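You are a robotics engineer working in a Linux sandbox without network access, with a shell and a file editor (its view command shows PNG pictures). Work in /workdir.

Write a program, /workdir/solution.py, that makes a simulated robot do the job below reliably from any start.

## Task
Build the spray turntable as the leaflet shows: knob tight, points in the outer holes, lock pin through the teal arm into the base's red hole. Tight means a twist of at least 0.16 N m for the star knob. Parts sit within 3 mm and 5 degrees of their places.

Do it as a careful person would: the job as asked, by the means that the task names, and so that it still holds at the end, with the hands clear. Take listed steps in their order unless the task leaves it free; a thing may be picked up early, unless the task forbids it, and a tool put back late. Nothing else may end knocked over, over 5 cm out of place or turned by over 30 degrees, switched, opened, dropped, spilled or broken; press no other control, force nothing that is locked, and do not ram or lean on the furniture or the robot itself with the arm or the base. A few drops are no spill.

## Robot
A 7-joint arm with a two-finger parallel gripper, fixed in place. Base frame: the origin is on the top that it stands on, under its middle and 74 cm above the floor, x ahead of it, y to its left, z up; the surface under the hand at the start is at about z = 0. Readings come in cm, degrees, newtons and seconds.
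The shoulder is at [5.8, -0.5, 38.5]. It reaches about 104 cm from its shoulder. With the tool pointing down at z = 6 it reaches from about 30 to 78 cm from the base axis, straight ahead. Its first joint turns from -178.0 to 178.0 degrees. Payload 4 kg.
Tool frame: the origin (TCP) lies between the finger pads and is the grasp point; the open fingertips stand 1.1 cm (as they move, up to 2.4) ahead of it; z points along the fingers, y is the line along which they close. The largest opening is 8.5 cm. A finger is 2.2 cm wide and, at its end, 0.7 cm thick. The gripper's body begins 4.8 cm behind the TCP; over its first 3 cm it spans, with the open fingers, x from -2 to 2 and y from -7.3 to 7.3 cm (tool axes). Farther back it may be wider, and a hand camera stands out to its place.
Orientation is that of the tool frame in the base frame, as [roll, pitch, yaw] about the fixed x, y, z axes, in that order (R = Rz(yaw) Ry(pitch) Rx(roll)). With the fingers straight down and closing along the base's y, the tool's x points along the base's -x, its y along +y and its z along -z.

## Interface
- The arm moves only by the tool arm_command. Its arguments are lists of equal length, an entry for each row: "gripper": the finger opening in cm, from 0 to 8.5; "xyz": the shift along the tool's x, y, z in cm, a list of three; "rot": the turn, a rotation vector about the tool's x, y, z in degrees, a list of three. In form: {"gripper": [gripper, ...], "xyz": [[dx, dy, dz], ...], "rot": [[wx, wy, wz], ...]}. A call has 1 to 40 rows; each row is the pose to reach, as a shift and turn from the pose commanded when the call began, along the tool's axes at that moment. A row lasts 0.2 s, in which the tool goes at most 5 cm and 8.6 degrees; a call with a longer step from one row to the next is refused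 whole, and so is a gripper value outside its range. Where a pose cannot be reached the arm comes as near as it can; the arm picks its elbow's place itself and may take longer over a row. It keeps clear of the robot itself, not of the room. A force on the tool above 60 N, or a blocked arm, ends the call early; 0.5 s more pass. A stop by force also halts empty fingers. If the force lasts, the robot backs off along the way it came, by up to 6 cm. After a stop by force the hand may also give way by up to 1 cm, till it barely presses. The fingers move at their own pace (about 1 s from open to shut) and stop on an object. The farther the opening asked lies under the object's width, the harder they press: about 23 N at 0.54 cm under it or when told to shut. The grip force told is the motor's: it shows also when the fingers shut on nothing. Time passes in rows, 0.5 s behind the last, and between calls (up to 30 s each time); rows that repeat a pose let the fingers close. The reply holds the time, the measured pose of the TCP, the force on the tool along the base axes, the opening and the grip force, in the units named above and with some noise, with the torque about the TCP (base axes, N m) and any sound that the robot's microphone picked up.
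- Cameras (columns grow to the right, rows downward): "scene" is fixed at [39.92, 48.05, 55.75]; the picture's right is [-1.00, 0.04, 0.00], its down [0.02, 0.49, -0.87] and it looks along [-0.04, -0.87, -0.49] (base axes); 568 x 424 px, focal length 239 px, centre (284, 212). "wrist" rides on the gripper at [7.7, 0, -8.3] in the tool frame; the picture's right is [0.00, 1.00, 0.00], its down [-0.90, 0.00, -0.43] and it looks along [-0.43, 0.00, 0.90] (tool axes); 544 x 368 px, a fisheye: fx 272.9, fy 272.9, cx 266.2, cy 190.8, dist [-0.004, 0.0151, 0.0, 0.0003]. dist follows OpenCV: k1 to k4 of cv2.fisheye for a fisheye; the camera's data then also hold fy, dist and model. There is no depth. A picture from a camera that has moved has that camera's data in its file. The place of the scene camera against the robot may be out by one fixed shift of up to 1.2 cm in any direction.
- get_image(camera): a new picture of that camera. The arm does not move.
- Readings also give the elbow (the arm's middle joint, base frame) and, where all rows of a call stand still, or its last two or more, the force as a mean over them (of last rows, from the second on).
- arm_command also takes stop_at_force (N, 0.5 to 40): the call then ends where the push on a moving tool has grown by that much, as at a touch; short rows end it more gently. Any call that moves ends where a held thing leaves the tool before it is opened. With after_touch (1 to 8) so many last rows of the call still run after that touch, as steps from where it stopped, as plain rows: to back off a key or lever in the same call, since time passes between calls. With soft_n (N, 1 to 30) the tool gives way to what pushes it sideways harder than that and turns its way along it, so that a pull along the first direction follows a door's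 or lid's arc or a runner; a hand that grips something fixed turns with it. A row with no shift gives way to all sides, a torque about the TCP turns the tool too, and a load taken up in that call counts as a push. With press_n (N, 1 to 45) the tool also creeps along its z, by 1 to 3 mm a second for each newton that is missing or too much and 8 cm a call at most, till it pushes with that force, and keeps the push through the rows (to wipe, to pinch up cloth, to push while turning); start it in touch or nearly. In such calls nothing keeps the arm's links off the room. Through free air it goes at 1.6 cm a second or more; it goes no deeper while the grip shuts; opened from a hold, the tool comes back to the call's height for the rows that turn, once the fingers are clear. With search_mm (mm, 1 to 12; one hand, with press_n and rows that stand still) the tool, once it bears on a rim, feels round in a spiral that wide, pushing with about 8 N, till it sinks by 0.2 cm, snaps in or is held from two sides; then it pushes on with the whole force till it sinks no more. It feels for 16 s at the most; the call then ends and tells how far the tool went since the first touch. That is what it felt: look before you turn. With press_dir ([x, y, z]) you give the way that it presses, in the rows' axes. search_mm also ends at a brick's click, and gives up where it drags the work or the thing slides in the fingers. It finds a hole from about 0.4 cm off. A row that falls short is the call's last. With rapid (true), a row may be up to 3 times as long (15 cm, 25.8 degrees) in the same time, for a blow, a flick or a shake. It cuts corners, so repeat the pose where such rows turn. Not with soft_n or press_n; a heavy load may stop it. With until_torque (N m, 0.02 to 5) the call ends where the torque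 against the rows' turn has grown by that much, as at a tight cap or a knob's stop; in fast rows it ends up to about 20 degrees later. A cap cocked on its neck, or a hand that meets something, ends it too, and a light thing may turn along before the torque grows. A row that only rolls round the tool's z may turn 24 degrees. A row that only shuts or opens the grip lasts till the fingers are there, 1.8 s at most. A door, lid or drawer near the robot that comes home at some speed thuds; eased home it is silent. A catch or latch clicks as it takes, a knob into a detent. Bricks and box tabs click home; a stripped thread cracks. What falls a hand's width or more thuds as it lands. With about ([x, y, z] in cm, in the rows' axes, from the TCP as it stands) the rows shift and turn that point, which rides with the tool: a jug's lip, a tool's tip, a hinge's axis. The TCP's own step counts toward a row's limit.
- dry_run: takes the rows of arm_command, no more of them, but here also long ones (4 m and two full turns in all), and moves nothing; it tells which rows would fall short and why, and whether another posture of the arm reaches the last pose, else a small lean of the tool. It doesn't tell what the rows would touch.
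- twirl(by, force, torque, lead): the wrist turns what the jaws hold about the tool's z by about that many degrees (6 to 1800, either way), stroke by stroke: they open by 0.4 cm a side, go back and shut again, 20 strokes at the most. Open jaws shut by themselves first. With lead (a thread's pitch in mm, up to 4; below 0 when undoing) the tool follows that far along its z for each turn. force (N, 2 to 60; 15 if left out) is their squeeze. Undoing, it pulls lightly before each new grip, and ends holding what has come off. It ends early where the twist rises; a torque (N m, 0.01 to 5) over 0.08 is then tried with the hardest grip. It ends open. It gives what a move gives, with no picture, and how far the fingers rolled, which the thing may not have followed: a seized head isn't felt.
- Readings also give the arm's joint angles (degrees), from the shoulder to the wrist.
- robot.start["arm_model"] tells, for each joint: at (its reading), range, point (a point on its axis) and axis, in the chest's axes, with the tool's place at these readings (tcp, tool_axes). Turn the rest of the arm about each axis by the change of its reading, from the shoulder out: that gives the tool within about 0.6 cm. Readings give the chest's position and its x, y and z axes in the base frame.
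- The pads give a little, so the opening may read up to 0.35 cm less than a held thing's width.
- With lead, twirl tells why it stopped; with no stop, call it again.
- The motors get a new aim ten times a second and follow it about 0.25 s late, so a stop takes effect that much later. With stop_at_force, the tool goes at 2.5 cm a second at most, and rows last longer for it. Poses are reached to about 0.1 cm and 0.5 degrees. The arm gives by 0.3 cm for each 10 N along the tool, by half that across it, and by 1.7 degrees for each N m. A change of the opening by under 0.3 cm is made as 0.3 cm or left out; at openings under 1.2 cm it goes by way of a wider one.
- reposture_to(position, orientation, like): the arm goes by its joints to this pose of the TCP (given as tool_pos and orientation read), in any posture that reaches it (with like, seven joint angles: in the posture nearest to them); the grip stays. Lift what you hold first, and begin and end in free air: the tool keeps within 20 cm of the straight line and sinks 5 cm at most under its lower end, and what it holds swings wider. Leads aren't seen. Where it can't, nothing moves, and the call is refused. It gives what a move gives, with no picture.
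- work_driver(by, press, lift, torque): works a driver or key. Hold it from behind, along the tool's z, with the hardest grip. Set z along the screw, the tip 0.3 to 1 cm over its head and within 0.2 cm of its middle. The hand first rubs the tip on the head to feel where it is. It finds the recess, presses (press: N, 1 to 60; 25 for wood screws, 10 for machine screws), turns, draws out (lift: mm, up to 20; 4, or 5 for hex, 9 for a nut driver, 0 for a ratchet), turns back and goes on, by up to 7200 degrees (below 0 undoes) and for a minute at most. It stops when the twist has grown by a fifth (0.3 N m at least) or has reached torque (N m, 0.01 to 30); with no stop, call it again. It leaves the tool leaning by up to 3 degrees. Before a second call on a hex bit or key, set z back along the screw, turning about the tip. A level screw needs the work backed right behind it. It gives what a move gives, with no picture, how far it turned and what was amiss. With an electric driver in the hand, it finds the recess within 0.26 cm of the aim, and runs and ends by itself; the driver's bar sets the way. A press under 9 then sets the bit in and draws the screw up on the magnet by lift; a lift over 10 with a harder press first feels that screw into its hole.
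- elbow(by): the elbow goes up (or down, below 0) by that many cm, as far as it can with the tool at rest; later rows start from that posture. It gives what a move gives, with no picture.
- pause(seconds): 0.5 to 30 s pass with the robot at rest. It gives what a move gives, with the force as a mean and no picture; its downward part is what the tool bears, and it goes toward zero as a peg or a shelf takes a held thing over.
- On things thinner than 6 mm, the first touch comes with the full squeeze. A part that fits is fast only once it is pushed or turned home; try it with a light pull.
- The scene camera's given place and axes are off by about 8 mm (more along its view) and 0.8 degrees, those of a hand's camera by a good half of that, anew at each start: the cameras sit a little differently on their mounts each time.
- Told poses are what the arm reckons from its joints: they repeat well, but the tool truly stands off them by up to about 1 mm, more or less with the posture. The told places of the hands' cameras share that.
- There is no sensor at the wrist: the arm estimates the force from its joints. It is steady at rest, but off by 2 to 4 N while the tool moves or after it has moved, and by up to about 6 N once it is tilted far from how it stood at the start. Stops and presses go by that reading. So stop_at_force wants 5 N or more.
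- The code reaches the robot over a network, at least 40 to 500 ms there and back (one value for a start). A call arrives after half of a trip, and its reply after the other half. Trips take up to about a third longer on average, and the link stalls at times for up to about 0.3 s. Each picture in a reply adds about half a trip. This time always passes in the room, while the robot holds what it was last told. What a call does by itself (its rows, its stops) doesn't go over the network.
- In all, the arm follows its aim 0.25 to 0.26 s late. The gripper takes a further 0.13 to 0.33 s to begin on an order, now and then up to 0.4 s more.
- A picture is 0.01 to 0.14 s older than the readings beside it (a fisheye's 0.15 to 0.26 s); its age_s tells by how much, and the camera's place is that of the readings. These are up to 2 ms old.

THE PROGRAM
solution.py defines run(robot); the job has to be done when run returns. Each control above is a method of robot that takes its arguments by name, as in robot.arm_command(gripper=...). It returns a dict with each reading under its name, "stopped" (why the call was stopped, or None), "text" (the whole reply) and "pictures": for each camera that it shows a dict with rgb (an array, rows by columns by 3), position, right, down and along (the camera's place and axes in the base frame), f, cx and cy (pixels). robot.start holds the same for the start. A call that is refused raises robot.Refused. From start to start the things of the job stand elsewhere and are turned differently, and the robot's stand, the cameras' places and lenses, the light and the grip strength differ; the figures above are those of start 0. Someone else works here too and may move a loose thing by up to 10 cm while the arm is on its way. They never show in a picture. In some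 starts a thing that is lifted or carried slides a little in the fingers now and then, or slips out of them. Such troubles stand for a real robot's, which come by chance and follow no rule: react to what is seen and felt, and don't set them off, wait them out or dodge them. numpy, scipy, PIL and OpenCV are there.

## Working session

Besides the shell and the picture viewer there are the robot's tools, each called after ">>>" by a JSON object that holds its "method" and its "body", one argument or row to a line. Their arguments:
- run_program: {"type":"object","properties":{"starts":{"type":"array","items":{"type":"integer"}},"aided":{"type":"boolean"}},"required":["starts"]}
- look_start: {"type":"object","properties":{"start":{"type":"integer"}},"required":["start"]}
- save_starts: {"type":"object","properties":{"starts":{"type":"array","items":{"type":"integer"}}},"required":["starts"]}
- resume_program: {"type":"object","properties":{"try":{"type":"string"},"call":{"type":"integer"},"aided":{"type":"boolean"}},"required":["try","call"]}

Start 0 reads:
time_s: 0.0
tool_pos: [44.98, -30.46, 36.97]
orientation: [180.0, 0.0, -180.0]
contact_force: [0.0, 0.0, 0.0]
moment: [0.0, 0.0, 0.0]
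opening: 8.52
finger_force: 0.1
joint angles: [-24.8, 27.5, 21.5, 78.5, -10.1, 75.8, -133.4]
elbow: [23.59, -8.82, 75.68]
chest position: [-0.01, -0.02, 38.49]
chest axes: [[1.0, -0.0002, 0.0], [0.0002, 1.0, 0.0], [0.0, 0.0, 1.0]]
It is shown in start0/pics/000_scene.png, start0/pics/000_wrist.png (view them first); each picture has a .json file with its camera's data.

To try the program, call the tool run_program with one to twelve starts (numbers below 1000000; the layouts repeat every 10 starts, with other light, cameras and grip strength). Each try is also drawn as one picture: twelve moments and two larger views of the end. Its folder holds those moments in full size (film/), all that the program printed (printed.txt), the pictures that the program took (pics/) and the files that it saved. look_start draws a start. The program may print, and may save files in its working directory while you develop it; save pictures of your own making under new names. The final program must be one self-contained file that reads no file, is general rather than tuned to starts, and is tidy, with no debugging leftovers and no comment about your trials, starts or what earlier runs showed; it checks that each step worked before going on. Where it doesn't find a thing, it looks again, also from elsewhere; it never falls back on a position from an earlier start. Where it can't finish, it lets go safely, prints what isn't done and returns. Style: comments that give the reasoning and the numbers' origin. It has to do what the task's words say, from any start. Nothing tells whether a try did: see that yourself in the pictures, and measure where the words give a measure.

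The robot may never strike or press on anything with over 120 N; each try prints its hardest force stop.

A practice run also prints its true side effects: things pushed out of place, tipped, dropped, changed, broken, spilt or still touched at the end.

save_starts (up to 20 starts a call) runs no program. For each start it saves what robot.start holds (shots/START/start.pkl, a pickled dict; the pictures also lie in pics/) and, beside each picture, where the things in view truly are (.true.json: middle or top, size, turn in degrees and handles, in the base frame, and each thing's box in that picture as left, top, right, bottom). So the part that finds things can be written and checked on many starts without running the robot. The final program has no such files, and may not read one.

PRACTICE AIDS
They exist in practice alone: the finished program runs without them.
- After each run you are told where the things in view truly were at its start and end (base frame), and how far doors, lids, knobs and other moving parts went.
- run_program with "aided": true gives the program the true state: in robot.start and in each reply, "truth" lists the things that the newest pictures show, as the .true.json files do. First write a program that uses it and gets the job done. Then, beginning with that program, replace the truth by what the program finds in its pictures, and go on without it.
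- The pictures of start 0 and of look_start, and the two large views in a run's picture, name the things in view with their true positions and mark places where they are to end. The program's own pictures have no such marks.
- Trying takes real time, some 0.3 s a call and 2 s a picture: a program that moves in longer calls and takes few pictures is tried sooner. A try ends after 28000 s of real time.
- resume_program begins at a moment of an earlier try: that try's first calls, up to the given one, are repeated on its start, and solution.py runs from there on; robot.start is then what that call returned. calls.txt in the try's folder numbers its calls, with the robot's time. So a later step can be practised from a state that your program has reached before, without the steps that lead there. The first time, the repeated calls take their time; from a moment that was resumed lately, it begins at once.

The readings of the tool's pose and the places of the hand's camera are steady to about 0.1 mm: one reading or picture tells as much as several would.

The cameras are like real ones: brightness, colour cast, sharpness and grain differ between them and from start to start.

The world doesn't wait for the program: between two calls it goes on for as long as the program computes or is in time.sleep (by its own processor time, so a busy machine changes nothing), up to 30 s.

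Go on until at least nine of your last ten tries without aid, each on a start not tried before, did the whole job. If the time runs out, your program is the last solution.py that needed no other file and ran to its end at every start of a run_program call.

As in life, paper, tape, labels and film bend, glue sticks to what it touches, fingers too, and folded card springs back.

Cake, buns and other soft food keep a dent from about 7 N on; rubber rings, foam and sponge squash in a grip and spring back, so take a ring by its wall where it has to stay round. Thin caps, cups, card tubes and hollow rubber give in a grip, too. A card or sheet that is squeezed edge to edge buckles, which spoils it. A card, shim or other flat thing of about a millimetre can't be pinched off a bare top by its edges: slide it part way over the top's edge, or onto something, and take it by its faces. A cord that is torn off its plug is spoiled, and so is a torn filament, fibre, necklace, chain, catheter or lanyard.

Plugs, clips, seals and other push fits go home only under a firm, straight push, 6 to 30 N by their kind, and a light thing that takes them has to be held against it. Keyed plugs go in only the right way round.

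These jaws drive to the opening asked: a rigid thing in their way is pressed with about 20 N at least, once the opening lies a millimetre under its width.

```bash
cd /workdir; ls -laR . | head -50; cat start0/pics/*.json; nproc; free -g; python3 -c "import cv2, scipy, numpy, sys; print(cv2.__version__, scipy.__version__, numpy.__version__, sys.version)"; pip list 2>/dev/null
```

```text
.:
total 16
drwxr-xr-x  4 agent agent 4096 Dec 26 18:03 .
drwxr-xr-x 22 root  root  4096 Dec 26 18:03 ..
drwxr-xr-x  2 agent agent 4096 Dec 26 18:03 pics
drwxr-xr-x  3 agent agent 4096 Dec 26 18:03 start0

./pics:
total 8
drwxr-xr-x 2 agent agent 4096 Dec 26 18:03 .
drwxr-xr-x 4 agent agent 4096 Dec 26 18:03 ..

./start0:
total 12
drwxr-xr-x 3 agent agent 4096 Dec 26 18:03 .
drwxr-xr-x 4 agent agent 4096 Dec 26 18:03 ..
drwxr-xr-x 2 agent agent 4096 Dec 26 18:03 pics

./start0/pics:
total 692
drwxr-xr-x 2 agent agent   4096 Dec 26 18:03 .
drwxr-xr-x 3 agent agent   4096 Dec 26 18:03 ..
-rw-r--r-- 1 agent agent    194 Jan  1  1970 000_scene.json
-rw-r--r-- 1 agent agent 383638 Jan  1  1970 000_scene.png
-rw-r--r-- 1 agent agent    267 Jan  1  1970 000_wrist.json
-rw-r--r-- 1 agent agent 306994 Jan  1  1970 000_wrist.png
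{"position": [39.92, 48.05, 55.75], "right": [-0.9991, 0.0416, 0.0], "down": [0.0204, 0.4908, -0.871], "along": [-0.0362, -0.8703, -0.4912], "f": 238.9, "cx": 284.0, "cy": 212.0, "age_s": 0.092}{"position": [37.35, -30.42, 45.21], "right": [0.0003, 1.0, -0.0003], "down": [0.9027, -0.0002, 0.4303], "along": [0.4303, -0.0003, -0.9027], "f": 272.9, "cx": 266.2, "cy": 190.8, "fy": 272.9, "dist": [-0.004, 0.0151, 0.0, 0.0003], "model": "fisheye", "age_s": 0.248}2
               total        used        free      shared  buff/cache   available
Mem:               3           0           3           0           0           3
Swap:              0           0           0
4.12.0 1.16.1 2.3.5 3.13.15 (main, Aug  5 2026, 12:25:43) [GCC 15.3.0]
```

View /workdir/start0/pics/000_scene.png

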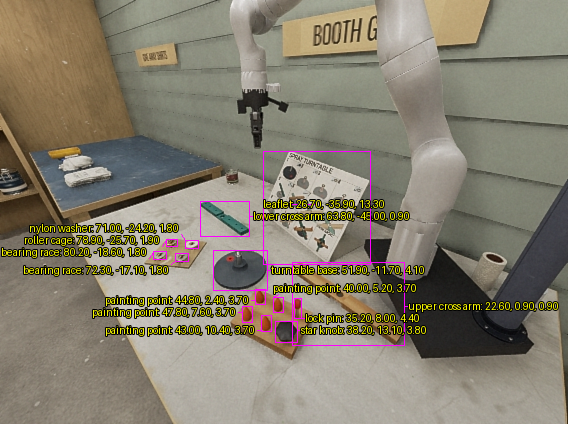

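View /workdir/start0/pics/000_wrist.png

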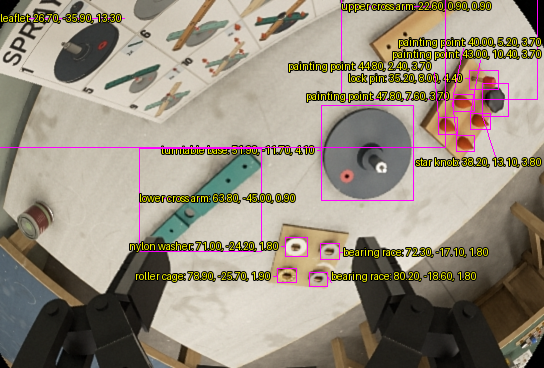

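>>> {"method": "save_starts", "body": {
  "starts": [0,1,2,3,4,5,6,7,8,9,10,11,12,13,14,15,16,17,18,19]
}}

```text
shots/0: start.pkl, pics/000_scene.true.json, pics/000_wrist.true.json
shots/1: start.pkl, pics/000_scene.true.json, pics/000_wrist.true.json
shots/2: start.pkl, pics/000_scene.true.json, pics/000_wrist.true.json
shots/3: start.pkl, pics/000_scene.true.json, pics/000_wrist.true.json
shots/4: start.pkl, pics/000_scene.true.json, pics/000_wrist.true.json
shots/5: start.pkl, pics/000_scene.true.json, pics/000_wrist.true.json
shots/6: start.pkl, pics/000_scene.true.json, pics/000_wrist.true.json
shots/7: start.pkl, pics/000_scene.true.json, pics/000_wrist.true.json
shots/8: start.pkl, pics/000_scene.true.json, pics/000_wrist.true.json
shots/9: start.pkl, pics/000_scene.true.json, pics/000_wrist.true.json
shots/10: start.pkl, pics/000_scene.true.json, pics/000_wrist.true.json
shots/11: start.pkl, pics/000_scene.true.json, pics/000_wrist.true.json
shots/12: start.pkl, pics/000_scene.true.json, pics/000_wrist.true.json
shots/13: start.pkl, pics/000_scene.true.json, pics/000_wrist.true.json
shots/14: start.pkl, pics/000_scene.true.json, pics/000_wrist.true.json
shots/15: start.pkl, pics/000_scene.true.json, pics/000_wrist.true.json
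shots/16: start.pkl, pics/000_scene.true.json, pics/000_wrist.true.json
shots/17: start.pkl, pics/000_scene.true.json, pics/000_wrist.true.json
shots/18: start.pkl, pics/000_scene.true.json, pics/000_wrist.true.json
shots/19: start.pkl, pics/000_scene.true.json, pics/000_wrist.true.json
```

```bash
cd /workdir; ls -R shots/0; cat shots/0/pics/000_scene.true.json; echo; cat shots/0/pics/000_wrist.true.json; python3 -c "
import pickle
d=pickle.load(open('shots/0/start.pkl','rb'))
for k,v in d.items():
    if k=='pictures':
        for c,p in v.items(): print(c,{a:(b if a!='rgb' else b.shape) for a,b in p.items()})
    else: print(k,v)
"
```

```text
shots/0:
pics
start.pkl

shots/0/pics:
000_scene.json
000_scene.png
000_scene.true.json
000_wrist.json
000_wrist.png
000_wrist.true.json
{"time_s": 0.0, "things": [{"name": "turntable base", "centre": [51.9, -11.7, 4.1], "size": [17.0, 17.0, 8.1], "yaw": -46.0, "tilt": 0, "foot_top_z": [0.0, 8.1], "box": [213, 250, 267, 290]}, {"name": "bearing race", "centre": [80.2, -18.6, 1.8], "size": [4.0, 4.0, 0.4], "yaw": 170.0, "tilt": 0, "foot_top_z": [1.6, 2.0], "box": [153, 251, 166, 259]}, {"name": "roller cage", "centre": [78.9, -25.7, 1.9], "size": [3.9, 3.9, 0.5], "yaw": 170.0, "tilt": 0, "foot_top_z": [1.6, 2.1], "box": [166, 239, 177, 246]}, {"name": "bearing race", "centre": [72.3, -17.1, 1.8], "size": [4.0, 4.0, 0.4], "yaw": 170.0, "tilt": 0, "foot_top_z": [1.6, 2.0], "box": [175, 253, 188, 261]}, {"name": "lower cross arm", "centre": [63.8, -45.0, 0.9], "size": [34.0, 4.0, 1.8], "yaw": 131.0, "tilt": 0, "foot_top_z": [0.0, 1.8], "box": [200, 201, 249, 236]}, {"name": "upper cross arm", "centre": [22.6, 0.9, 0.9], "size": [34.0, 4.0, 1.8], "yaw": 132.0, "tilt": 0, "foot_top_z": [0.0, 1.8], "box": [292, 262, 404, 345]}, {"name":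 "nylon washer", "centre": [71.0, -24.2, 1.8], "size": [4.4, 4.4, 0.4], "yaw": 170.0, "tilt": 0, "foot_top_z": [1.6, 2.0], "box": [185, 240, 198, 248]}, {"name": "lock pin", "centre": [35.2, 8.0, 4.4], "size": [1.8, 1.8, 7.9], "yaw": 150.0, "tilt": 0, "foot_top_z": [0.4, 8.3], "box": [294, 298, 301, 318]}, {"name": "painting point", "centre": [47.8, 7.6, 3.7], "size": [2.4, 2.4, 5.5], "yaw": 150.0, "tilt": 0, "foot_top_z": [0.9, 6.4], "box": [242, 306, 252, 322]}, {"name": "painting point", "centre": [44.8, 2.4, 3.7], "size": [2.4, 2.4, 5.5], "yaw": 150.0, "tilt": 0, "foot_top_z": [0.9, 6.4], "box": [255, 289, 265, 304]}, {"name": "painting point", "centre": [43.0, 10.4, 3.7], "size": [2.4, 2.4, 5.5], "yaw": 150.0, "tilt": 0, "foot_top_z": [0.9, 6.4], "box": [261, 315, 271, 331]}, {"name": "painting point", "centre": [40.0, 5.2, 3.7], "size": [2.4, 2.4, 5.5], "yaw": 150.0, "tilt": 0, "foot_top_z": [0.9, 6.4], "box": [273, 297, 283, 312]}, {"name": "star knob", "centre": [38.2, 13.1, 3.8], "size": [4.7, 4.7, 2.8], "yaw": 150.0, "tilt": 0, "foot_top_z": [2.4, 5.2], "box": [275, 321, 297, 342]}, {"name": "leaflet", "centre": [26.7, -35.9, 13.3], "size": [42.0, 19.3, 26.5], "yaw": 123.0, "tilt": 0, "foot_top_z": [0.0, 26.5], "box": [263, 151, 370, 264]}]}
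{"time_s": 0.0, "things": [{"name": "turntable base", "centre": [51.9, -11.7, 4.1], "size": [17.0, 17.0, 8.1], "yaw": -46.0, "tilt": 0, "foot_top_z": [0.0, 8.1], "box": [321, 105, 413, 200]}, {"name": "bearing race", "centre": [80.2, -18.6, 1.8], "size": [4.0, 4.0, 0.4], "yaw": 170.0, "tilt": 0, "foot_top_z": [1.6, 2.0], "box": [309, 272, 327, 286]}, {"name": "roller cage", "centre": [78.9, -25.7, 1.9], "size": [3.9, 3.9, 0.5], "yaw": 170.0, "tilt": 0, "foot_top_z": [1.6, 2.1], "box": [277, 268, 296, 282]}, {"name": "bearing race", "centre": [72.3, -17.1, 1.8], "size": [4.0, 4.0, 0.4], "yaw": 170.0, "tilt": 0, "foot_top_z": [1.6, 2.0], "box": [320, 243, 339, 259]}, {"name": "lower cross arm", "centre": [63.8, -45.0, 0.9], "size": [34.0, 4.0, 1.8], "yaw": 131.0, "tilt": 0, "foot_top_z": [0.0, 1.8], "box": [139, 148, 261, 251]}, {"name": "upper cross arm", "centre": [22.6, 0.9, 0.9], "size": [34.0, 4.0, 1.8], "yaw": 132.0, "tilt": 0, "foot_top_z": [0.0, 1.8], "box": [341, -85, 537, 99]}, {"name": "nylon washer", "centre": [71.0, -24.2, 1.8], "size": [4.4, 4.4, 0.4], "yaw": 170.0, "tilt": 0, "foot_top_z": [1.6, 2.0], "box": [285, 237, 307, 256]}, {"name": "lock pin", "centre": [35.2, 8.0, 4.4], "size": [1.8, 1.8, 7.9], "yaw": 150.0, "tilt": 0, "foot_top_z": [0.4, 8.3], "box": [469, 70, 498, 89]}, {"name": "painting point", "centre": [47.8, 7.6, 3.7], "size": [2.4, 2.4, 5.5], "yaw": 150.0, "tilt": 0, "foot_top_z": [0.9, 6.4], "box": [456, 135, 474, 151]}, {"name": "painting point", "centre": [44.8, 2.4, 3.7], "size": [2.4, 2.4, 5.5], "yaw": 150.0, "tilt": 0, "foot_top_z": [0.9, 6.4], "box": [438, 117, 457, 134]}, {"name": "painting point", "centre": [43.0, 10.4, 3.7], "size": [2.4, 2.4, 5.5], "yaw": 150.0, "tilt": 0, "foot_top_z": [0.9, 6.4], "box": [470, 113, 490, 129]}, {"name":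 "painting point", "centre": [40.0, 5.2, 3.7], "size": [2.4, 2.4, 5.5], "yaw": 150.0, "tilt": 0, "foot_top_z": [0.9, 6.4], "box": [453, 94, 474, 111]}, {"name": "star knob", "centre": [38.2, 13.1, 3.8], "size": [4.7, 4.7, 2.8], "yaw": 150.0, "tilt": 0, "foot_top_z": [2.4, 5.2], "box": [482, 83, 508, 116]}, {"name": "leaflet", "centre": [26.7, -35.9, 13.3], "size": [42.0, 19.3, 26.5], "yaw": 123.0, "tilt": 0, "foot_top_z": [0.0, 26.5], "box": [-23, -113, 445, 147]}]}stopped None
text time_s: 0.0
tool_pos: [44.98, -30.46, 36.97]
orientation: [180.0, 0.0, -180.0]
contact_force: [0.0, 0.0, 0.0]
moment: [0.0, 0.0, 0.0]
opening: 8.52
finger_force: 0.1
joint angles: [-24.8, 27.5, 21.5, 78.5, -10.1, 75.8, -133.4]
elbow: [23.59, -8.82, 75.68]
chest position: [-0.01, -0.02, 38.49]
chest axes: [[1.0, -0.0002, 0.0], [0.0002, 1.0, 0.0], [0.0, 0.0, 1.0]]
time_s 0.0
tool_pos [44.98, -30.46, 36.97]
orientation [180.0, 0.0, -180.0]
contact_force [0.0, 0.0, 0.0]
moment [0.0, 0.0, 0.0]
opening 8.52
finger_force 0.1
joint angles [-24.8, 27.5, 21.5, 78.5, -10.1, 75.8, -133.4]
elbow [23.59, -8.82, 75.68]
chest position [-0.01, -0.02, 38.49]
chest axes [[1.0, -0.0002, 0.0], [0.0002, 1.0, 0.0], [0.0, 0.0, 1.0]]
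scene {'position': array([39.92, 48.05, 55.75]), 'right': array([-0.9991,  0.0416,  0.    ]), 'down': array([ 0.0204,  0.4908, -0.871 ]), 'along': array([-0.0362, -0.8703, -0.4912]), 'f': 238.9, 'cx': 284.0, 'cy': 212.0, 'age_s': 0.092, 'rgb': (424, 568, 3)}
wrist {'position': array([ 37.35, -30.42,  45.21]), 'right': array([ 3.e-04,  1.e+00, -3.e-04]), 'down': array([ 9.027e-01, -2.000e-04,  4.303e-01]), 'along': array([ 4.303e-01, -3.000e-04, -9.027e-01]), 'f': 272.9, 'cx': 266.2, 'cy': 190.8, 'fy': 272.9, 'dist': array([-0.004 ,  0.0151,  0.    ,  0.0003]), 'model': 'fisheye', 'age_s': 0.248, 'rgb': (368, 544, 3)}
arm_model {'at': [-24.82, 27.51, 21.51, 78.5, -10.06, 75.84, -133.44], 'range': [[-175.0, 175.0], [-126.0, 126.0], [-175.0, 175.0], [2.0, 145.0], [-175.0, 175.0], [-117.0, 117.0], [-175.0, 175.0]], 'point': [[6.0, 0.0, -12.83], [5.77, -0.49, 0.0], [14.33, -5.15, 18.66], [23.58, -8.77, 37.21], [37.92, -23.0, 32.01], [44.99, -30.45, 29.42], [45.01, -30.44, 12.68]], 'axis': [[0.0, 0.0, 1.0], [0.4198, 0.9076, 0.0], [-0.4192, 0.1939, -0.8869], [0.6857, 0.7079, -0.1694], [-0.6666, 0.7042, 0.2443], [0.7262, 0.6875, 0.0], [-0.0002, 0.0002, 1.0]], 'slides': [False, False, False, False, False, False, False], 'tcp': [45.01, -30.44, -1.53], 'tool_axes': [[-1.0, 0.0002, -0.0002], [0.0002, 1.0, -0.0002], [0.0002, -0.0002, -1.0]]}
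```

```bash
cd /workdir; mkdir -p v; cat > mont.py <<'EOF'
import sys, cv2, numpy as np
def mont(files, cols, out, scale=1.0):
    ims=[cv2.imread(f) if isinstance(f,str) else f for f in files]
    ims=[cv2.resize(i,None,fx=scale,fy=scale,interpolation=cv2.INTER_CUBIC if scale>1 else cv2.INTER_AREA) for i in ims]
    h=max(i.shape[0] for i in ims); w=max(i.shape[1] for i in ims)
    rows=(len(ims)+cols-1)//cols
    M=np.zeros((rows*h,cols*w,3),np.uint8)
    for k,i in enumerate(ims):
        r,c=divmod(k,cols); M[r*h:r*h+i.shape[0],c*w:c*w+i.shape[1]]=i
    cv2.imwrite(out,M)
if __name__=='__main__':
    mont(sys.argv[4:],int(sys.argv[2]),sys.argv[1],float(sys.argv[3]))
EOF
python3 mont.py v/a.png 3 1 shots/{0,1,2,3,4,5,6,7,8}/pics/000_scene.png
python3 mont.py v/b.png 3 1 shots/{0,1,2,3,4,5,6,7,8,9,10,11}/pics/000_wrist.png
python3 - <<'EOF'
import json,pickle
for s in list(range(10))+[10,11]:
    d=pickle.load(open(f'shots/{s}/start.pkl','rb'))
    print('==',s,d['tool_pos'],d['orientation'],d['joint angles'],d['chest position'],d['arm_model']['point'][1],d['pictures']['scene']['position'])
    for t in json.load(open(f'shots/{s}/pics/000_scene.true.json'))['things']:
        if s<10 and t['name'] in('painting point',) : continue
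        print('  ',t['name'],t['centre'],t['size'],t['yaw'])
EOF
```

```text
== 0 [44.98, -30.46, 36.97] [180.0, 0.0, -180.0] [-24.8, 27.5, 21.5, 78.5, -10.1, 75.8, -133.4] [-0.01, -0.02, 38.49] [5.77, -0.49, 0.0] [39.92 48.05 55.75]
   turntable base [51.9, -11.7, 4.1] [17.0, 17.0, 8.1] -46.0
   bearing race [80.2, -18.6, 1.8] [4.0, 4.0, 0.4] 170.0
   roller cage [78.9, -25.7, 1.9] [3.9, 3.9, 0.5] 170.0
   bearing race [72.3, -17.1, 1.8] [4.0, 4.0, 0.4] 170.0
   lower cross arm [63.8, -45.0, 0.9] [34.0, 4.0, 1.8] 131.0
   upper cross arm [22.6, 0.9, 0.9] [34.0, 4.0, 1.8] 132.0
   nylon washer [71.0, -24.2, 1.8] [4.4, 4.4, 0.4] 170.0
   lock pin [35.2, 8.0, 4.4] [1.8, 1.8, 7.9] 150.0
   star knob [38.2, 13.1, 3.8] [4.7, 4.7, 2.8] 150.0
   leaflet [26.7, -35.9, 13.3] [42.0, 19.3, 26.5] 123.0
== 1 [0.3, 46.04, 31.6] [179.9, 0.0, -180.0] [92.4, 25.8, -6.5, 90.6, 3.2, 63.7, 80.3] [-0.0, -0.01, 38.49] [6.54, 0.02, 0.0] [39.53 63.78 71.03]
   turntable base [35.0, 30.0, 4.1] [17.0, 17.0, 8.1] 147.0
   bearing race [66.2, 47.7, 1.8] [4.0, 4.0, 0.4] -169.0
   roller cage [67.6, 40.6, 1.9] [3.9, 3.9, 0.5] -169.0
   bearing race [58.4, 46.2, 1.8] [4.0, 4.0, 0.4] -169.0
   lower cross arm [67.6, 27.1, 0.9] [34.0, 4.0, 1.8] 171.0
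   upper cross arm [5.0, 26.5, 0.9] [34.0, 4.0, 1.8] -180.0
   nylon washer [59.7, 39.1, 1.8] [4.4, 4.4, 0.4] -169.0
   lock pin [-1.8, 34.8, 4.4] [1.8, 1.8, 7.9] 173.0
   star knob [-1.1, 40.8, 3.8] [4.7, 4.7, 2.8] 173.0
   point block [4.1, 37.2, 1.2] [17.0, 12.0, 2.4] 173.0
== 2 [38.33, 35.34, 34.19] [180.0, 0.0, 180.0] [42.3, 26.4, -7.8, 84.5, 3.7, 69.3, 129.4] [0.01, 0.0, 38.5] [6.36, -0.4, 0.0] [ 5.9  49.28 70.93]
   turntable base [28.6, 41.0, 4.1] [17.0, 17.0, 8.1] 13.0
   bearing race [47.7, 6.6, 1.8] [4.0, 4.0, 0.4] 56.0
   roller cage [41.7, 10.6, 1.9] [3.9, 3.9, 0.5] 56.0
   bearing race [52.2, 13.3, 1.8] [4.0, 4.0, 0.4] 56.0
   lower cross arm [29.7, 9.6, 0.9] [34.0, 4.0, 1.8] 88.0
   upper cross arm [24.4, 75.2, 0.9] [34.0, 4.0, 1.8] 92.0
   nylon washer [46.2, 17.3, 1.8] [4.4, 4.4, 0.4] 56.0
   lock pin [34.5, 67.4, 4.4] [1.8, 1.8, 7.9] 105.0
   star knob [40.3, 69.0, 3.8] [4.7, 4.7, 2.8] 105.0
   bearing board [47.0, 11.9, 0.8] [16.0, 14.0, 1.6] 56.0
   leaflet [5.0, 44.3, 13.3] [42.0, 19.3, 26.5] 94.0
   point block [38.8, 62.9, 1.2] [17.0, 12.0, 2.4] 105.0
== 3 [36.38, -22.69, 31.15] [180.0, 0.0, 180.0] [-21.2, 15.9, 19.8, 107.3, -6.3, 57.8, -136.3] [0.01, -0.01, 38.48] [5.81, -0.5, 0.0] [22.51 48.36 71.4 ]
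   turntable base [45.5, -12.0, 4.1] [17.0, 17.0, 8.1] -147.0
   bearing race [80.0, -33.8, 1.8] [4.0, 4.0, 0.4] 142.0
   roller cage [75.5, -39.4, 1.9] [3.9, 3.9, 0.5] 142.0
   bearing race [73.7, -28.8, 1.8] [4.0, 4.0, 0.4] 142.0
   lower cross arm [59.6, -39.7, 0.9] [34.0, 4.0, 1.8] 139.0
   upper cross arm [22.0, 5.1, 0.9] [34.0, 4.0, 1.8] 117.0
   nylon washer [69.2, -34.5, 1.8] [4.4, 4.4, 0.4] 142.0
   lock pin [34.1, 26.2, 4.4] [1.8, 1.8, 7.9] 112.0
   star knob [39.7, 28.4, 3.8] [4.7, 4.7, 2.8] 112.0
   leaflet [28.2, -32.3, 13.3] [42.0, 19.3, 26.5] 140.0
== 4 [54.11, 5.4, 27.34] [-180.0, 0.1, -180.0] [-27.1, 44.8, -59.9, 89.2, 40.5, 69.8, 140.0] [-0.0, -0.01, 38.47] [5.76, -0.48, 0.0] [40.45 63.62 55.14]
   turntable base [44.1, 15.0, 4.1] [17.0, 17.0, 8.1] -131.0
   bearing race [40.2, -13.9, 1.8] [4.0, 4.0, 0.4] 48.0
   roller cage [34.8, -9.2, 1.9] [3.9, 3.9, 0.5] 48.0
   bearing race [45.5, -8.0, 1.8] [4.0, 4.0, 0.4] 48.0
   lower cross arm [15.6, -7.5, 0.9] [34.0, 4.0, 1.8] -127.0
   upper cross arm [58.2, 45.0, 0.9] [34.0, 4.0, 1.8] 33.0
   nylon washer [40.1, -3.2, 1.8] [4.4, 4.4, 0.4] 48.0
   lock pin [66.2, 37.5, 4.4] [1.8, 1.8, 7.9] 66.0
   star knob [71.7, 35.1, 3.8] [4.7, 4.7, 2.8] 66.0
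   bearing board [40.2, -8.6, 0.8] [16.0, 14.0, 1.6] 48.0
   point block [66.7, 31.3, 1.2] [17.0, 12.0, 2.4] 66.0
== 5 [48.23, 24.03, 30.22] [179.9, 0.0, -179.9] [12.7, 31.9, -26.7, 86.8, 15.1, 64.9, 137.7] [-0.01, -0.0, 38.48] [6.12, -0.52, 0.0] [ 5.12 63.08 55.69]
   turntable base [45.0, -4.8, 4.1] [17.0, 17.0, 8.1] -75.0
   bearing race [84.2, -14.8, 1.8] [4.0, 4.0, 0.4] 138.0
   roller cage [79.4, -20.1, 1.9] [3.9, 3.9, 0.5] 138.0
   bearing race [78.3, -9.4, 1.8] [4.0, 4.0, 0.4] 138.0
   lower cross arm [71.1, -28.0, 0.9] [34.0, 4.0, 1.8] -47.0
   upper cross arm [23.3, 17.5, 0.9] [34.0, 4.0, 1.8] 122.0
   nylon washer [73.5, -14.8, 1.8] [4.4, 4.4, 0.4] 138.0
   lock pin [36.8, 26.9, 4.4] [1.8, 1.8, 7.9] 170.0
   star knob [37.9, 32.8, 3.8] [4.7, 4.7, 2.8] 170.0
   point block [42.8, 28.9, 1.2] [17.0, 12.0, 2.4] 170.0
== 6 [54.32, -2.08, 29.39] [-179.9, 0.0, -179.9] [25.8, 34.4, 45.9, 90.0, -26.1, 66.8, -154.3] [0.0, 0.0, 38.48] [6.23, -0.48, 0.0] [ 6.39 49.43 71.18]
   turntable base [50.8, -7.0, 4.1] [17.0, 17.0, 8.1] 28.0
   bearing race [81.5, -14.2, 1.8] [4.0, 4.0, 0.4] 131.0
   roller cage [76.0, -18.9, 1.9] [3.9, 3.9, 0.5] 131.0
   bearing race [76.3, -8.1, 1.8] [4.0, 4.0, 0.4] 131.0
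   lower cross arm [67.2, -34.3, 0.9] [34.0, 4.0, 1.8] 145.0
   upper cross arm [27.6, 15.2, 0.9] [34.0, 4.0, 1.8] 136.0
   nylon washer [70.8, -12.8, 1.8] [4.4, 4.4, 0.4] 131.0
   lock pin [39.2, 23.2, 4.4] [1.8, 1.8, 7.9] 110.0
   star knob [44.8, 25.3, 3.8] [4.7, 4.7, 2.8] 110.0
   point block [43.9, 19.1, 1.2] [17.0, 12.0, 2.4] 110.0
   bearing board [76.2, -13.5, 0.8] [16.0, 14.0, 1.6] 131.0
   leaflet [30.3, -32.0, 13.3] [42.0, 19.3, 26.5] 130.0
== 7 [54.38, 0.53, 26.43] [180.0, 0.1, 179.9] [-32.0, 44.6, -57.7, 90.0, 39.8, 67.9, 146.2] [-0.01, 0.01, 38.47] [5.71, -0.46, 0.0] [22.98 49.25 54.97]
   turntable base [46.9, -2.6, 4.1] [17.0, 17.0, 8.1] 84.0
   bearing race [79.7, -9.0, 1.8] [4.0, 4.0, 0.4] 172.0
   roller cage [78.7, -16.1, 1.9] [3.9, 3.9, 0.5] 172.0
   bearing race [71.8, -7.9, 1.8] [4.0, 4.0, 0.4] 172.0
   lower cross arm [64.8, -28.1, 0.9] [34.0, 4.0, 1.8] 122.0
   upper cross arm [19.1, 18.0, 0.9] [34.0, 4.0, 1.8] 132.0
   nylon washer [70.8, -15.1, 1.8] [4.4, 4.4, 0.4] 172.0
   lock pin [30.6, 21.2, 4.4] [1.8, 1.8, 7.9] 154.0
   star knob [33.2, 26.6, 3.8] [4.7, 4.7, 2.8] 154.0
   bearing board [75.3, -12.0, 0.8] [16.0, 14.0, 1.6] 172.0
   point block [36.8, 21.5, 1.2] [17.0, 12.0, 2.4] 154.0
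   leaflet [26.6, -22.8, 13.3] [42.0, 19.3, 26.5] 121.0
== 8 [34.2, 33.72, 35.75] [180.0, 0.0, 180.0] [44.9, 20.6, -7.0, 90.4, 2.6, 69.1, 127.6] [0.01, 0.01, 38.48] [6.38, -0.38, 0.0] [ 5.98 48.65 55.35]
   turntable base [44.7, -2.4, 4.1] [17.0, 17.0, 8.1] -41.0
   bearing race [83.7, -19.6, 1.8] [4.0, 4.0, 0.4] 159.0
   roller cage [81.1, -26.3, 1.9] [3.9, 3.9, 0.5] 159.0
   bearing race [76.2, -16.7, 1.8] [4.0, 4.0, 0.4] 159.0
   lower cross arm [65.7, -30.9, 0.9] [34.0, 4.0, 1.8] 139.0
   upper cross arm [20.8, 15.2, 0.9] [34.0, 4.0, 1.8] 141.0
   nylon washer [73.6, -23.4, 1.8] [4.4, 4.4, 0.4] 159.0
   lock pin [39.0, 28.0, 4.4] [1.8, 1.8, 7.9] 126.0
   star knob [43.9, 31.5, 3.8] [4.7, 4.7, 2.8] 126.0
   point block [44.7, 25.3, 1.2] [17.0, 12.0, 2.4] 126.0
== 9 [53.49, 2.32, 26.36] [-180.0, 0.1, 179.9] [-31.6, 45.1, -60.5, 91.8, 41.6, 68.2, 142.0] [-0.0, 0.0, 38.47] [5.72, -0.46, 0.0] [ 40.2  -49.3   70.73]
   turntable base [44.3, -18.0, 4.1] [17.0, 17.0, 8.1] 53.0
   bearing race [74.4, -22.2, 1.8] [4.0, 4.0, 0.4] 171.0
   roller cage [73.3, -29.3, 1.9] [3.9, 3.9, 0.5] 171.0
   bearing race [66.5, -21.0, 1.8] [4.0, 4.0, 0.4] 171.0
   lower cross arm [56.8, -46.5, 0.9] [34.0, 4.0, 1.8] 127.0
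   upper cross arm [23.0, 1.2, 0.9] [34.0, 4.0, 1.8] 140.0
   nylon washer [65.4, -28.1, 1.8] [4.4, 4.4, 0.4] 171.0
   lock pin [32.0, 16.6, 4.4] [1.8, 1.8, 7.9] 109.0
   star knob [37.7, 18.5, 3.8] [4.7, 4.7, 2.8] 109.0
   point block [36.6, 12.3, 1.2] [17.0, 12.0, 2.4] 109.0
   bearing board [69.9, -25.1, 0.8] [16.0, 14.0, 1.6] 171.0
== 10 [51.61, 17.05, 32.15] [180.0, 0.1, 179.9] [-3.9, 34.0, -40.4, 84.3, 22.8, 70.0, 140.4] [0.0, 0.0, 38.49] [5.96, -0.54, 0.0] [21.72 48.27 55.44]
   turntable base [51.9, -11.7, 4.1] [17.0, 17.0, 8.1] -46.0
   bearing race [80.2, -18.6, 1.8] [4.0, 4.0, 0.4] 170.0
   roller cage [78.9, -25.7, 1.9] [3.9, 3.9, 0.5] 170.0
   bearing race [72.3, -17.1, 1.8] [4.0, 4.0, 0.4] 170.0
   lower cross arm [63.8, -45.0, 0.9] [34.0, 4.0, 1.8] 131.0
   upper cross arm [22.6, 0.9, 0.9] [34.0, 4.0, 1.8] 132.0
   nylon washer [71.0, -24.2, 1.8] [4.4, 4.4, 0.4] 170.0
   lock pin [35.2, 8.0, 4.4] [1.8, 1.8, 7.9] 150.0
   painting point [47.8, 7.6, 3.7] [2.4, 2.4, 5.5] 150.0
   painting point [44.8, 2.4, 3.7] [2.4, 2.4, 5.5] 150.0
   painting point [43.0, 10.4, 3.7] [2.4, 2.4, 5.5] 150.0
   painting point [40.0, 5.2, 3.7] [2.4, 2.4, 5.5] 150.0
   star knob [38.2, 13.1, 3.8] [4.7, 4.7, 2.8] 150.0
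   point block [41.5, 7.8, 1.2] [17.0, 12.0, 2.4] 150.0
== 11 [54.16, 4.64, 35.56] [180.0, 0.1, -179.9] [-24.7, 35.5, -52.8, 80.8, 28.3, 77.4, 151.1] [-0.0, 0.01, 38.46] [5.78, -0.49, 0.0] [ 5.85 63.56 55.35]
   turntable base [35.0, 30.0, 4.1] [17.0, 17.0, 8.1] 147.0
   bearing race [66.2, 47.7, 1.8] [4.0, 4.0, 0.4] -169.0
   roller cage [67.6, 40.6, 1.9] [3.9, 3.9, 0.5] -169.0
   bearing race [58.4, 46.2, 1.8] [4.0, 4.0, 0.4] -169.0
   lower cross arm [67.6, 27.1, 0.9] [34.0, 4.0, 1.8] 171.0
   upper cross arm [5.0, 26.5, 0.9] [34.0, 4.0, 1.8] -180.0
   nylon washer [59.7, 39.1, 1.8] [4.4, 4.4, 0.4] -169.0
   lock pin [-1.8, 34.8, 4.4] [1.8, 1.8, 7.9] 173.0
   painting point [17.6, 42.9, 2.8] [2.4, 2.4, 5.5] 73.0
   painting point [9.2, 33.6, 3.7] [2.4, 2.4, 5.5] 173.0
   painting point [4.4, 40.1, 3.7] [2.4, 2.4, 5.5] 173.0
   painting point [3.7, 34.2, 3.7] [2.4, 2.4, 5.5] 173.0
   star knob [-1.1, 40.8, 3.8] [4.7, 4.7, 2.8] 173.0
   leaflet [41.4, 2.3, 13.3] [42.0, 19.3, 26.5] 172.0
```

View /workdir/v/a.png

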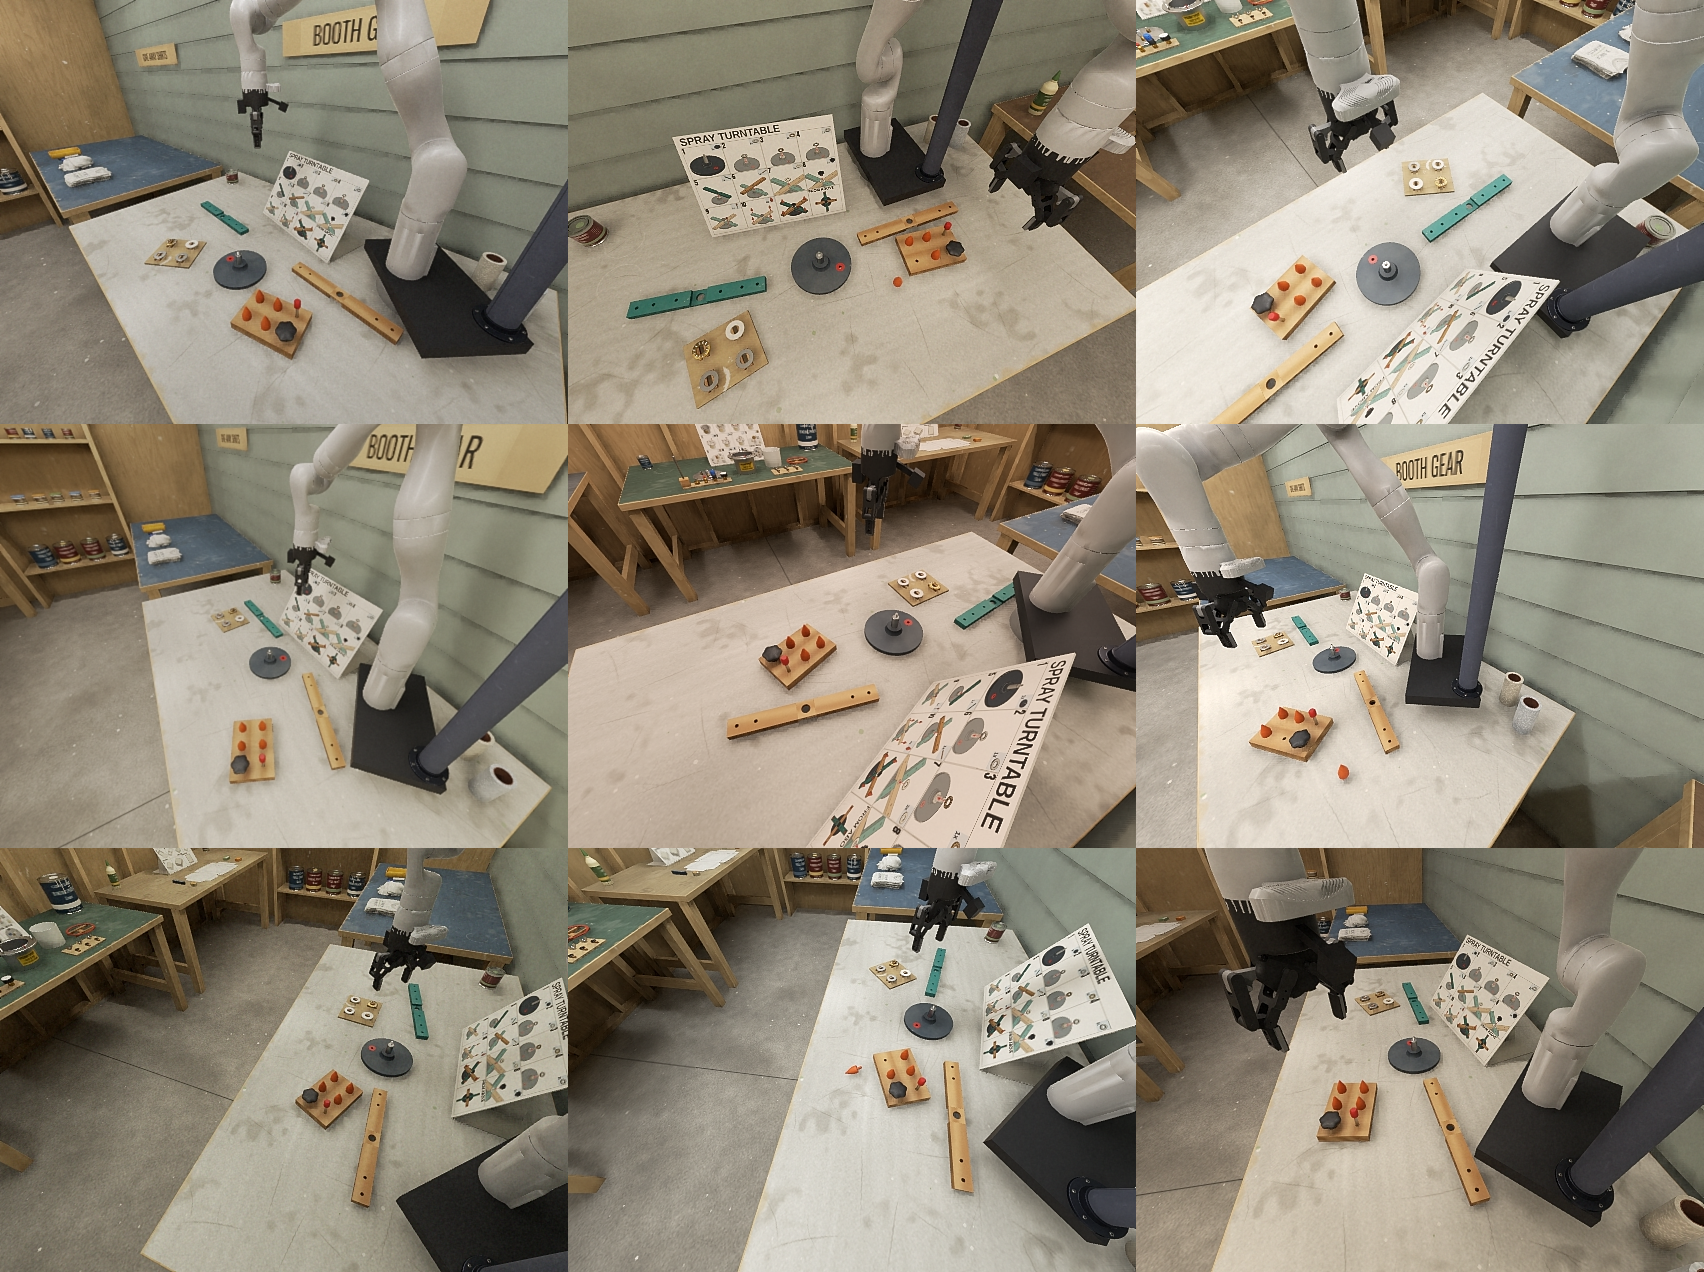

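View /workdir/v/b.png

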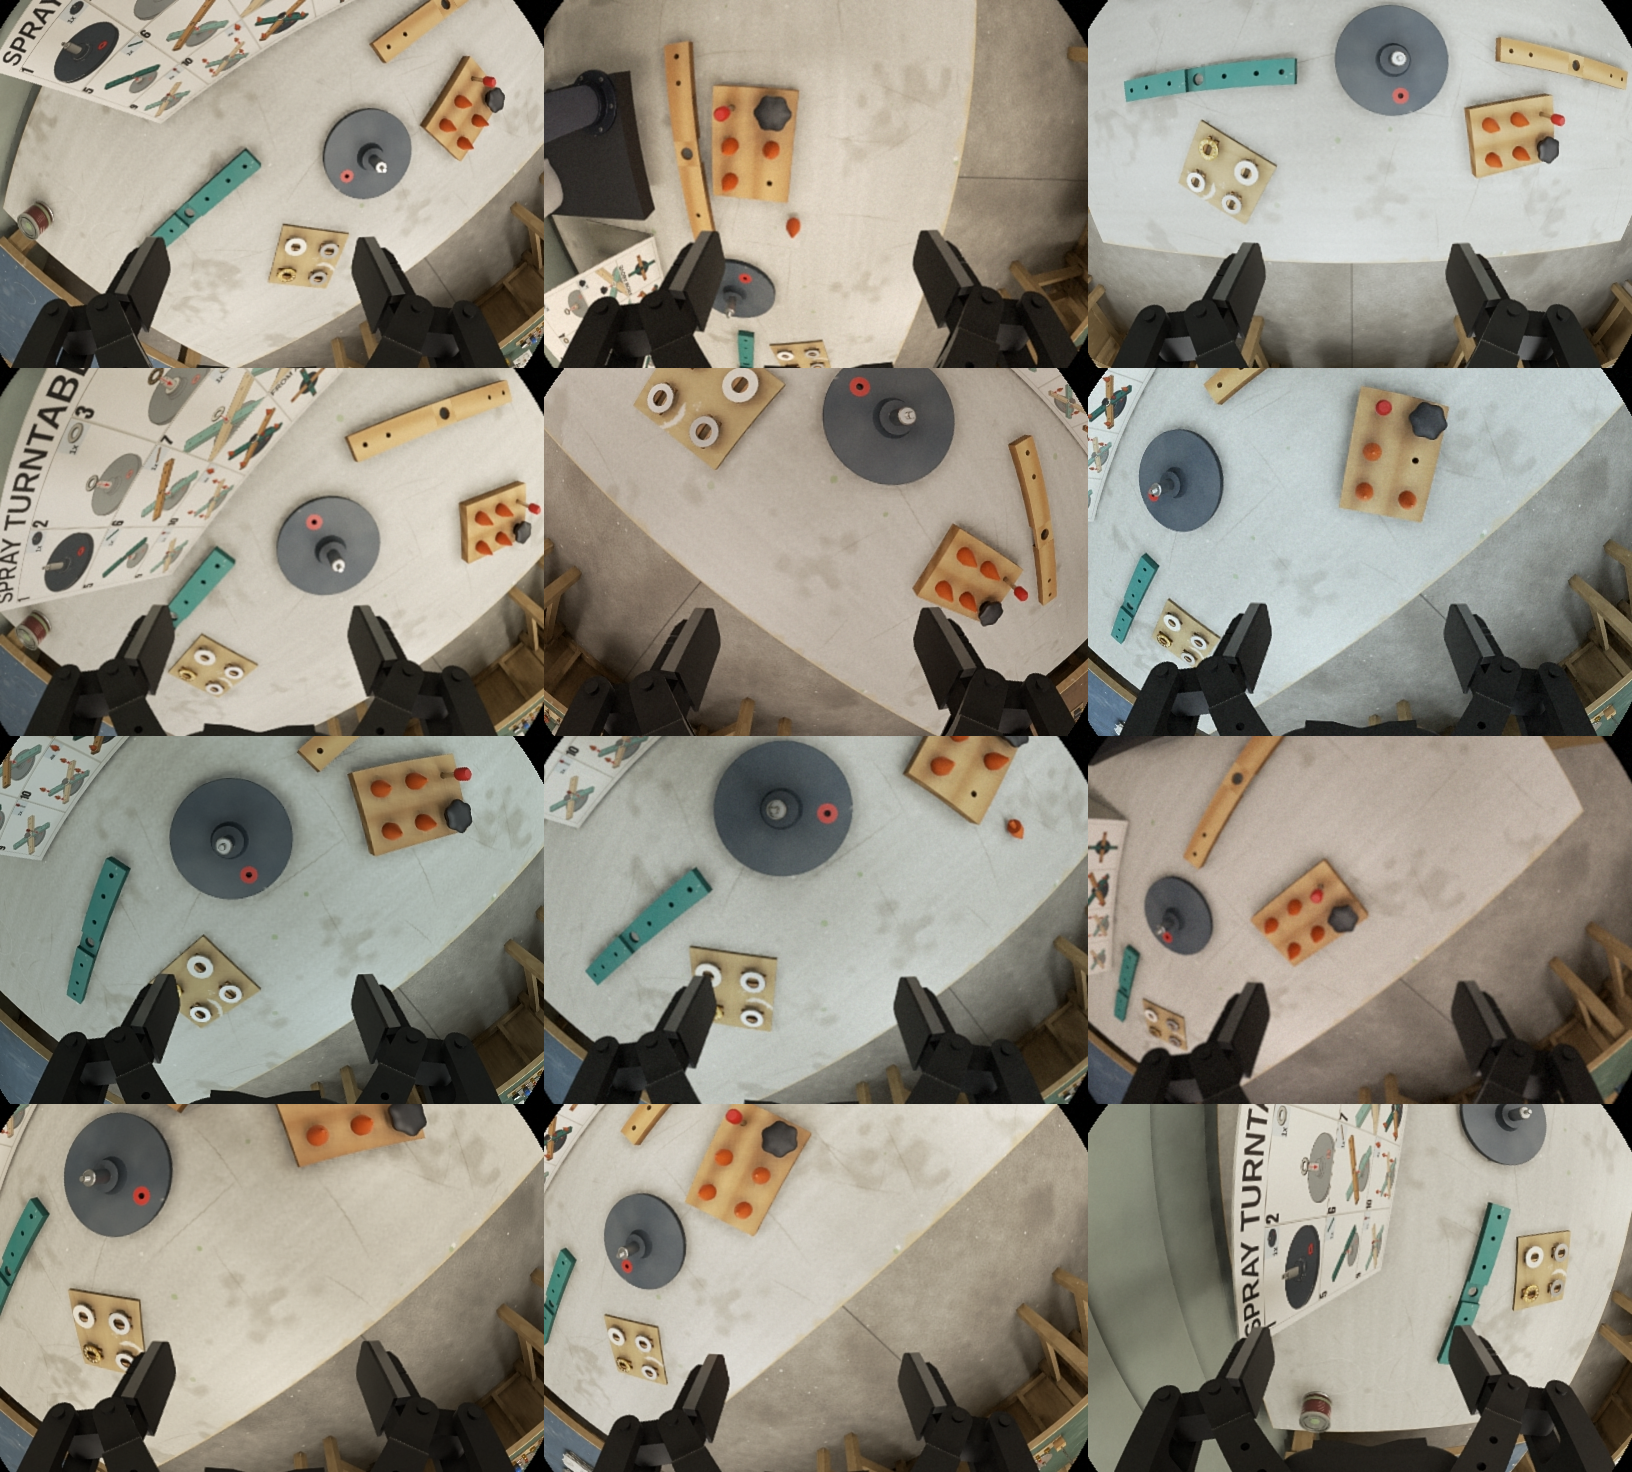

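```bash
cd /workdir; python3 - <<'EOF'
import json,pickle
for s in list(range(20)):
    print('==',s)
    seen=set()
    for c in ('scene','wrist'):
      for t in json.load(open(f'shots/{s}/pics/000_{c}.true.json'))['things']:
        k=(t['name'],tuple(t['centre']))
        if k in seen: continue
        seen.add(k)
        if (t['name'] in('painting point',) and t['centre'][2]!=3.7) or t['name'] not in ('painting point','turntable base','bearing race','roller cage','lower cross arm','upper cross arm','nylon washer','lock pin','star knob','point block','bearing board') or t['tilt']:
            print('  ',t)
EOF
```

```text
== 0
   {'name': 'leaflet', 'centre': [26.7, -35.9, 13.3], 'size': [42.0, 19.3, 26.5], 'yaw': 123.0, 'tilt': 0, 'foot_top_z': [0.0, 26.5], 'box': [263, 151, 370, 264]}
== 1
   {'name': 'painting point', 'centre': [17.6, 42.9, 2.8], 'size': [2.4, 2.4, 5.5], 'yaw': 73.0, 'tilt': 0, 'foot_top_z': [0.0, 5.5], 'box': [325, 277, 335, 287]}
== 2
   {'name': 'leaflet', 'centre': [5.0, 44.3, 13.3], 'size': [42.0, 19.3, 26.5], 'yaw': 94.0, 'tilt': 0, 'foot_top_z': [0.0, 26.5], 'box': [201, 269, 424, 424]}
== 3
   {'name': 'leaflet', 'centre': [28.2, -32.3, 13.3], 'size': [42.0, 19.3, 26.5], 'yaw': 140.0, 'tilt': 0, 'foot_top_z': [0.0, 26.5], 'box': [278, 145, 383, 255]}
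== 4
== 5
   {'name': 'painting point', 'centre': [24.6, 38.9, 2.8], 'size': [2.4, 2.4, 5.5], 'yaw': 155.0, 'tilt': 0, 'foot_top_z': [0.0, 5.5], 'box': [202, 340, 213, 356]}
== 6
   {'name': 'leaflet', 'centre': [30.3, -32.0, 13.3], 'size': [42.0, 19.3, 26.5], 'yaw': 130.0, 'tilt': 0, 'foot_top_z': [0.0, 26.5], 'box': [451, 130, 568, 292]}
== 7
   {'name': 'painting point', 'centre': [46.8, 31.3, 1.1], 'size': [2.4, 2.4, 5.5], 'yaw': -86.0, 'tilt': 111, 'foot_top_z': [-1.2, 3.4], 'box': [277, 217, 294, 226]}
   {'name': 'leaflet', 'centre': [26.6, -22.8, 13.3], 'size': [42.0, 19.3, 26.5], 'yaw': 121.0, 'tilt': 0, 'foot_top_z': [0.0, 26.5], 'box': [411, 75, 568, 239]}
== 8
== 9
== 10
== 11
   {'name': 'painting point', 'centre': [17.6, 42.9, 2.8], 'size': [2.4, 2.4, 5.5], 'yaw': 73.0, 'tilt': 0, 'foot_top_z': [0.0, 5.5], 'box': [283, 303, 294, 317]}
   {'name': 'leaflet', 'centre': [41.4, 2.3, 13.3], 'size': [42.0, 19.3, 26.5], 'yaw': 172.0, 'tilt': 0, 'foot_top_z': [0.0, 26.5], 'box': [232, 110, 358, 233]}
== 12
== 13
   {'name': 'leaflet', 'centre': [28.2, -32.3, 13.3], 'size': [42.0, 19.3, 26.5], 'yaw': 140.0, 'tilt': 0, 'foot_top_z': [0.0, 26.5], 'box': [183, 158, 283, 244]}
== 14
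   {'name': 'leaflet', 'centre': [30.9, 51.4, 13.3], 'size': [42.0, 19.3, 26.5], 'yaw': 66.0, 'tilt': 0, 'foot_top_z': [0.0, 26.5], 'box': [53, 81, 152, 212]}
== 15
   {'name': 'painting point', 'centre': [24.6, 38.9, 2.8], 'size': [2.4, 2.4, 5.5], 'yaw': 155.0, 'tilt': 0, 'foot_top_z': [0.0, 5.5], 'box': [370, 320, 385, 336]}
== 16
   {'name': 'leaflet', 'centre': [30.3, -32.0, 13.3], 'size': [42.0, 19.3, 26.5], 'yaw': 130.0, 'tilt': 0, 'foot_top_z': [0.0, 26.5], 'box': [198, 108, 286, 208]}
== 17
   {'name': 'painting point', 'centre': [46.8, 31.3, 1.1], 'size': [2.4, 2.4, 5.5], 'yaw': -86.0, 'tilt': 111, 'foot_top_z': [-1.2, 3.4], 'box': [250, 250, 265, 261]}
   {'name': 'leaflet', 'centre': [26.6, -22.8, 13.3], 'size': [42.0, 19.3, 26.5], 'yaw': 121.0, 'tilt': 0, 'foot_top_z': [0.0, 26.5], 'box': [352, 104, 465, 233]}
== 18
   {'name': 'leaflet', 'centre': [36.6, -30.2, 13.3], 'size': [42.0, 19.3, 26.5], 'yaw': 148.0, 'tilt': 0, 'foot_top_z': [0.0, 26.5], 'box': [193, 122, 286, 208]}
== 19
```

>>> {"method": "look_start", "body": {
  "start": 1
}}

```text
time_s: 0.0
tool_pos: [0.3, 46.04, 31.6]
orientation: [179.9, 0.0, -180.0]
contact_force: [0.0, 0.0, 0.0]
moment: [0.0, 0.0, 0.0]
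opening: 8.51
finger_force: 0.0
joint angles: [92.4, 25.8, -6.5, 90.6, 3.2, 63.7, 80.3]
elbow: [5.79, 18.29, 76.42]
chest position: [-0.0, -0.01, 38.49]
chest axes: [[1.0, 0.0004, 0.0], [-0.0004, 1.0, 0.0], [0.0, 0.0, 1.0]]
pictures: runs/002_start1/pics/000_scene.png, runs/002_start1/pics/000_wrist.png
```

```bash
cd /workdir; python3 mont.py v/a.png 2 1.6 runs/002_start1/pics/000_scene.png runs/002_start1/pics/000_wrist.png; ls runs runs/*
```

```text
runs:
002_start1

runs/002_start1:
pics
```

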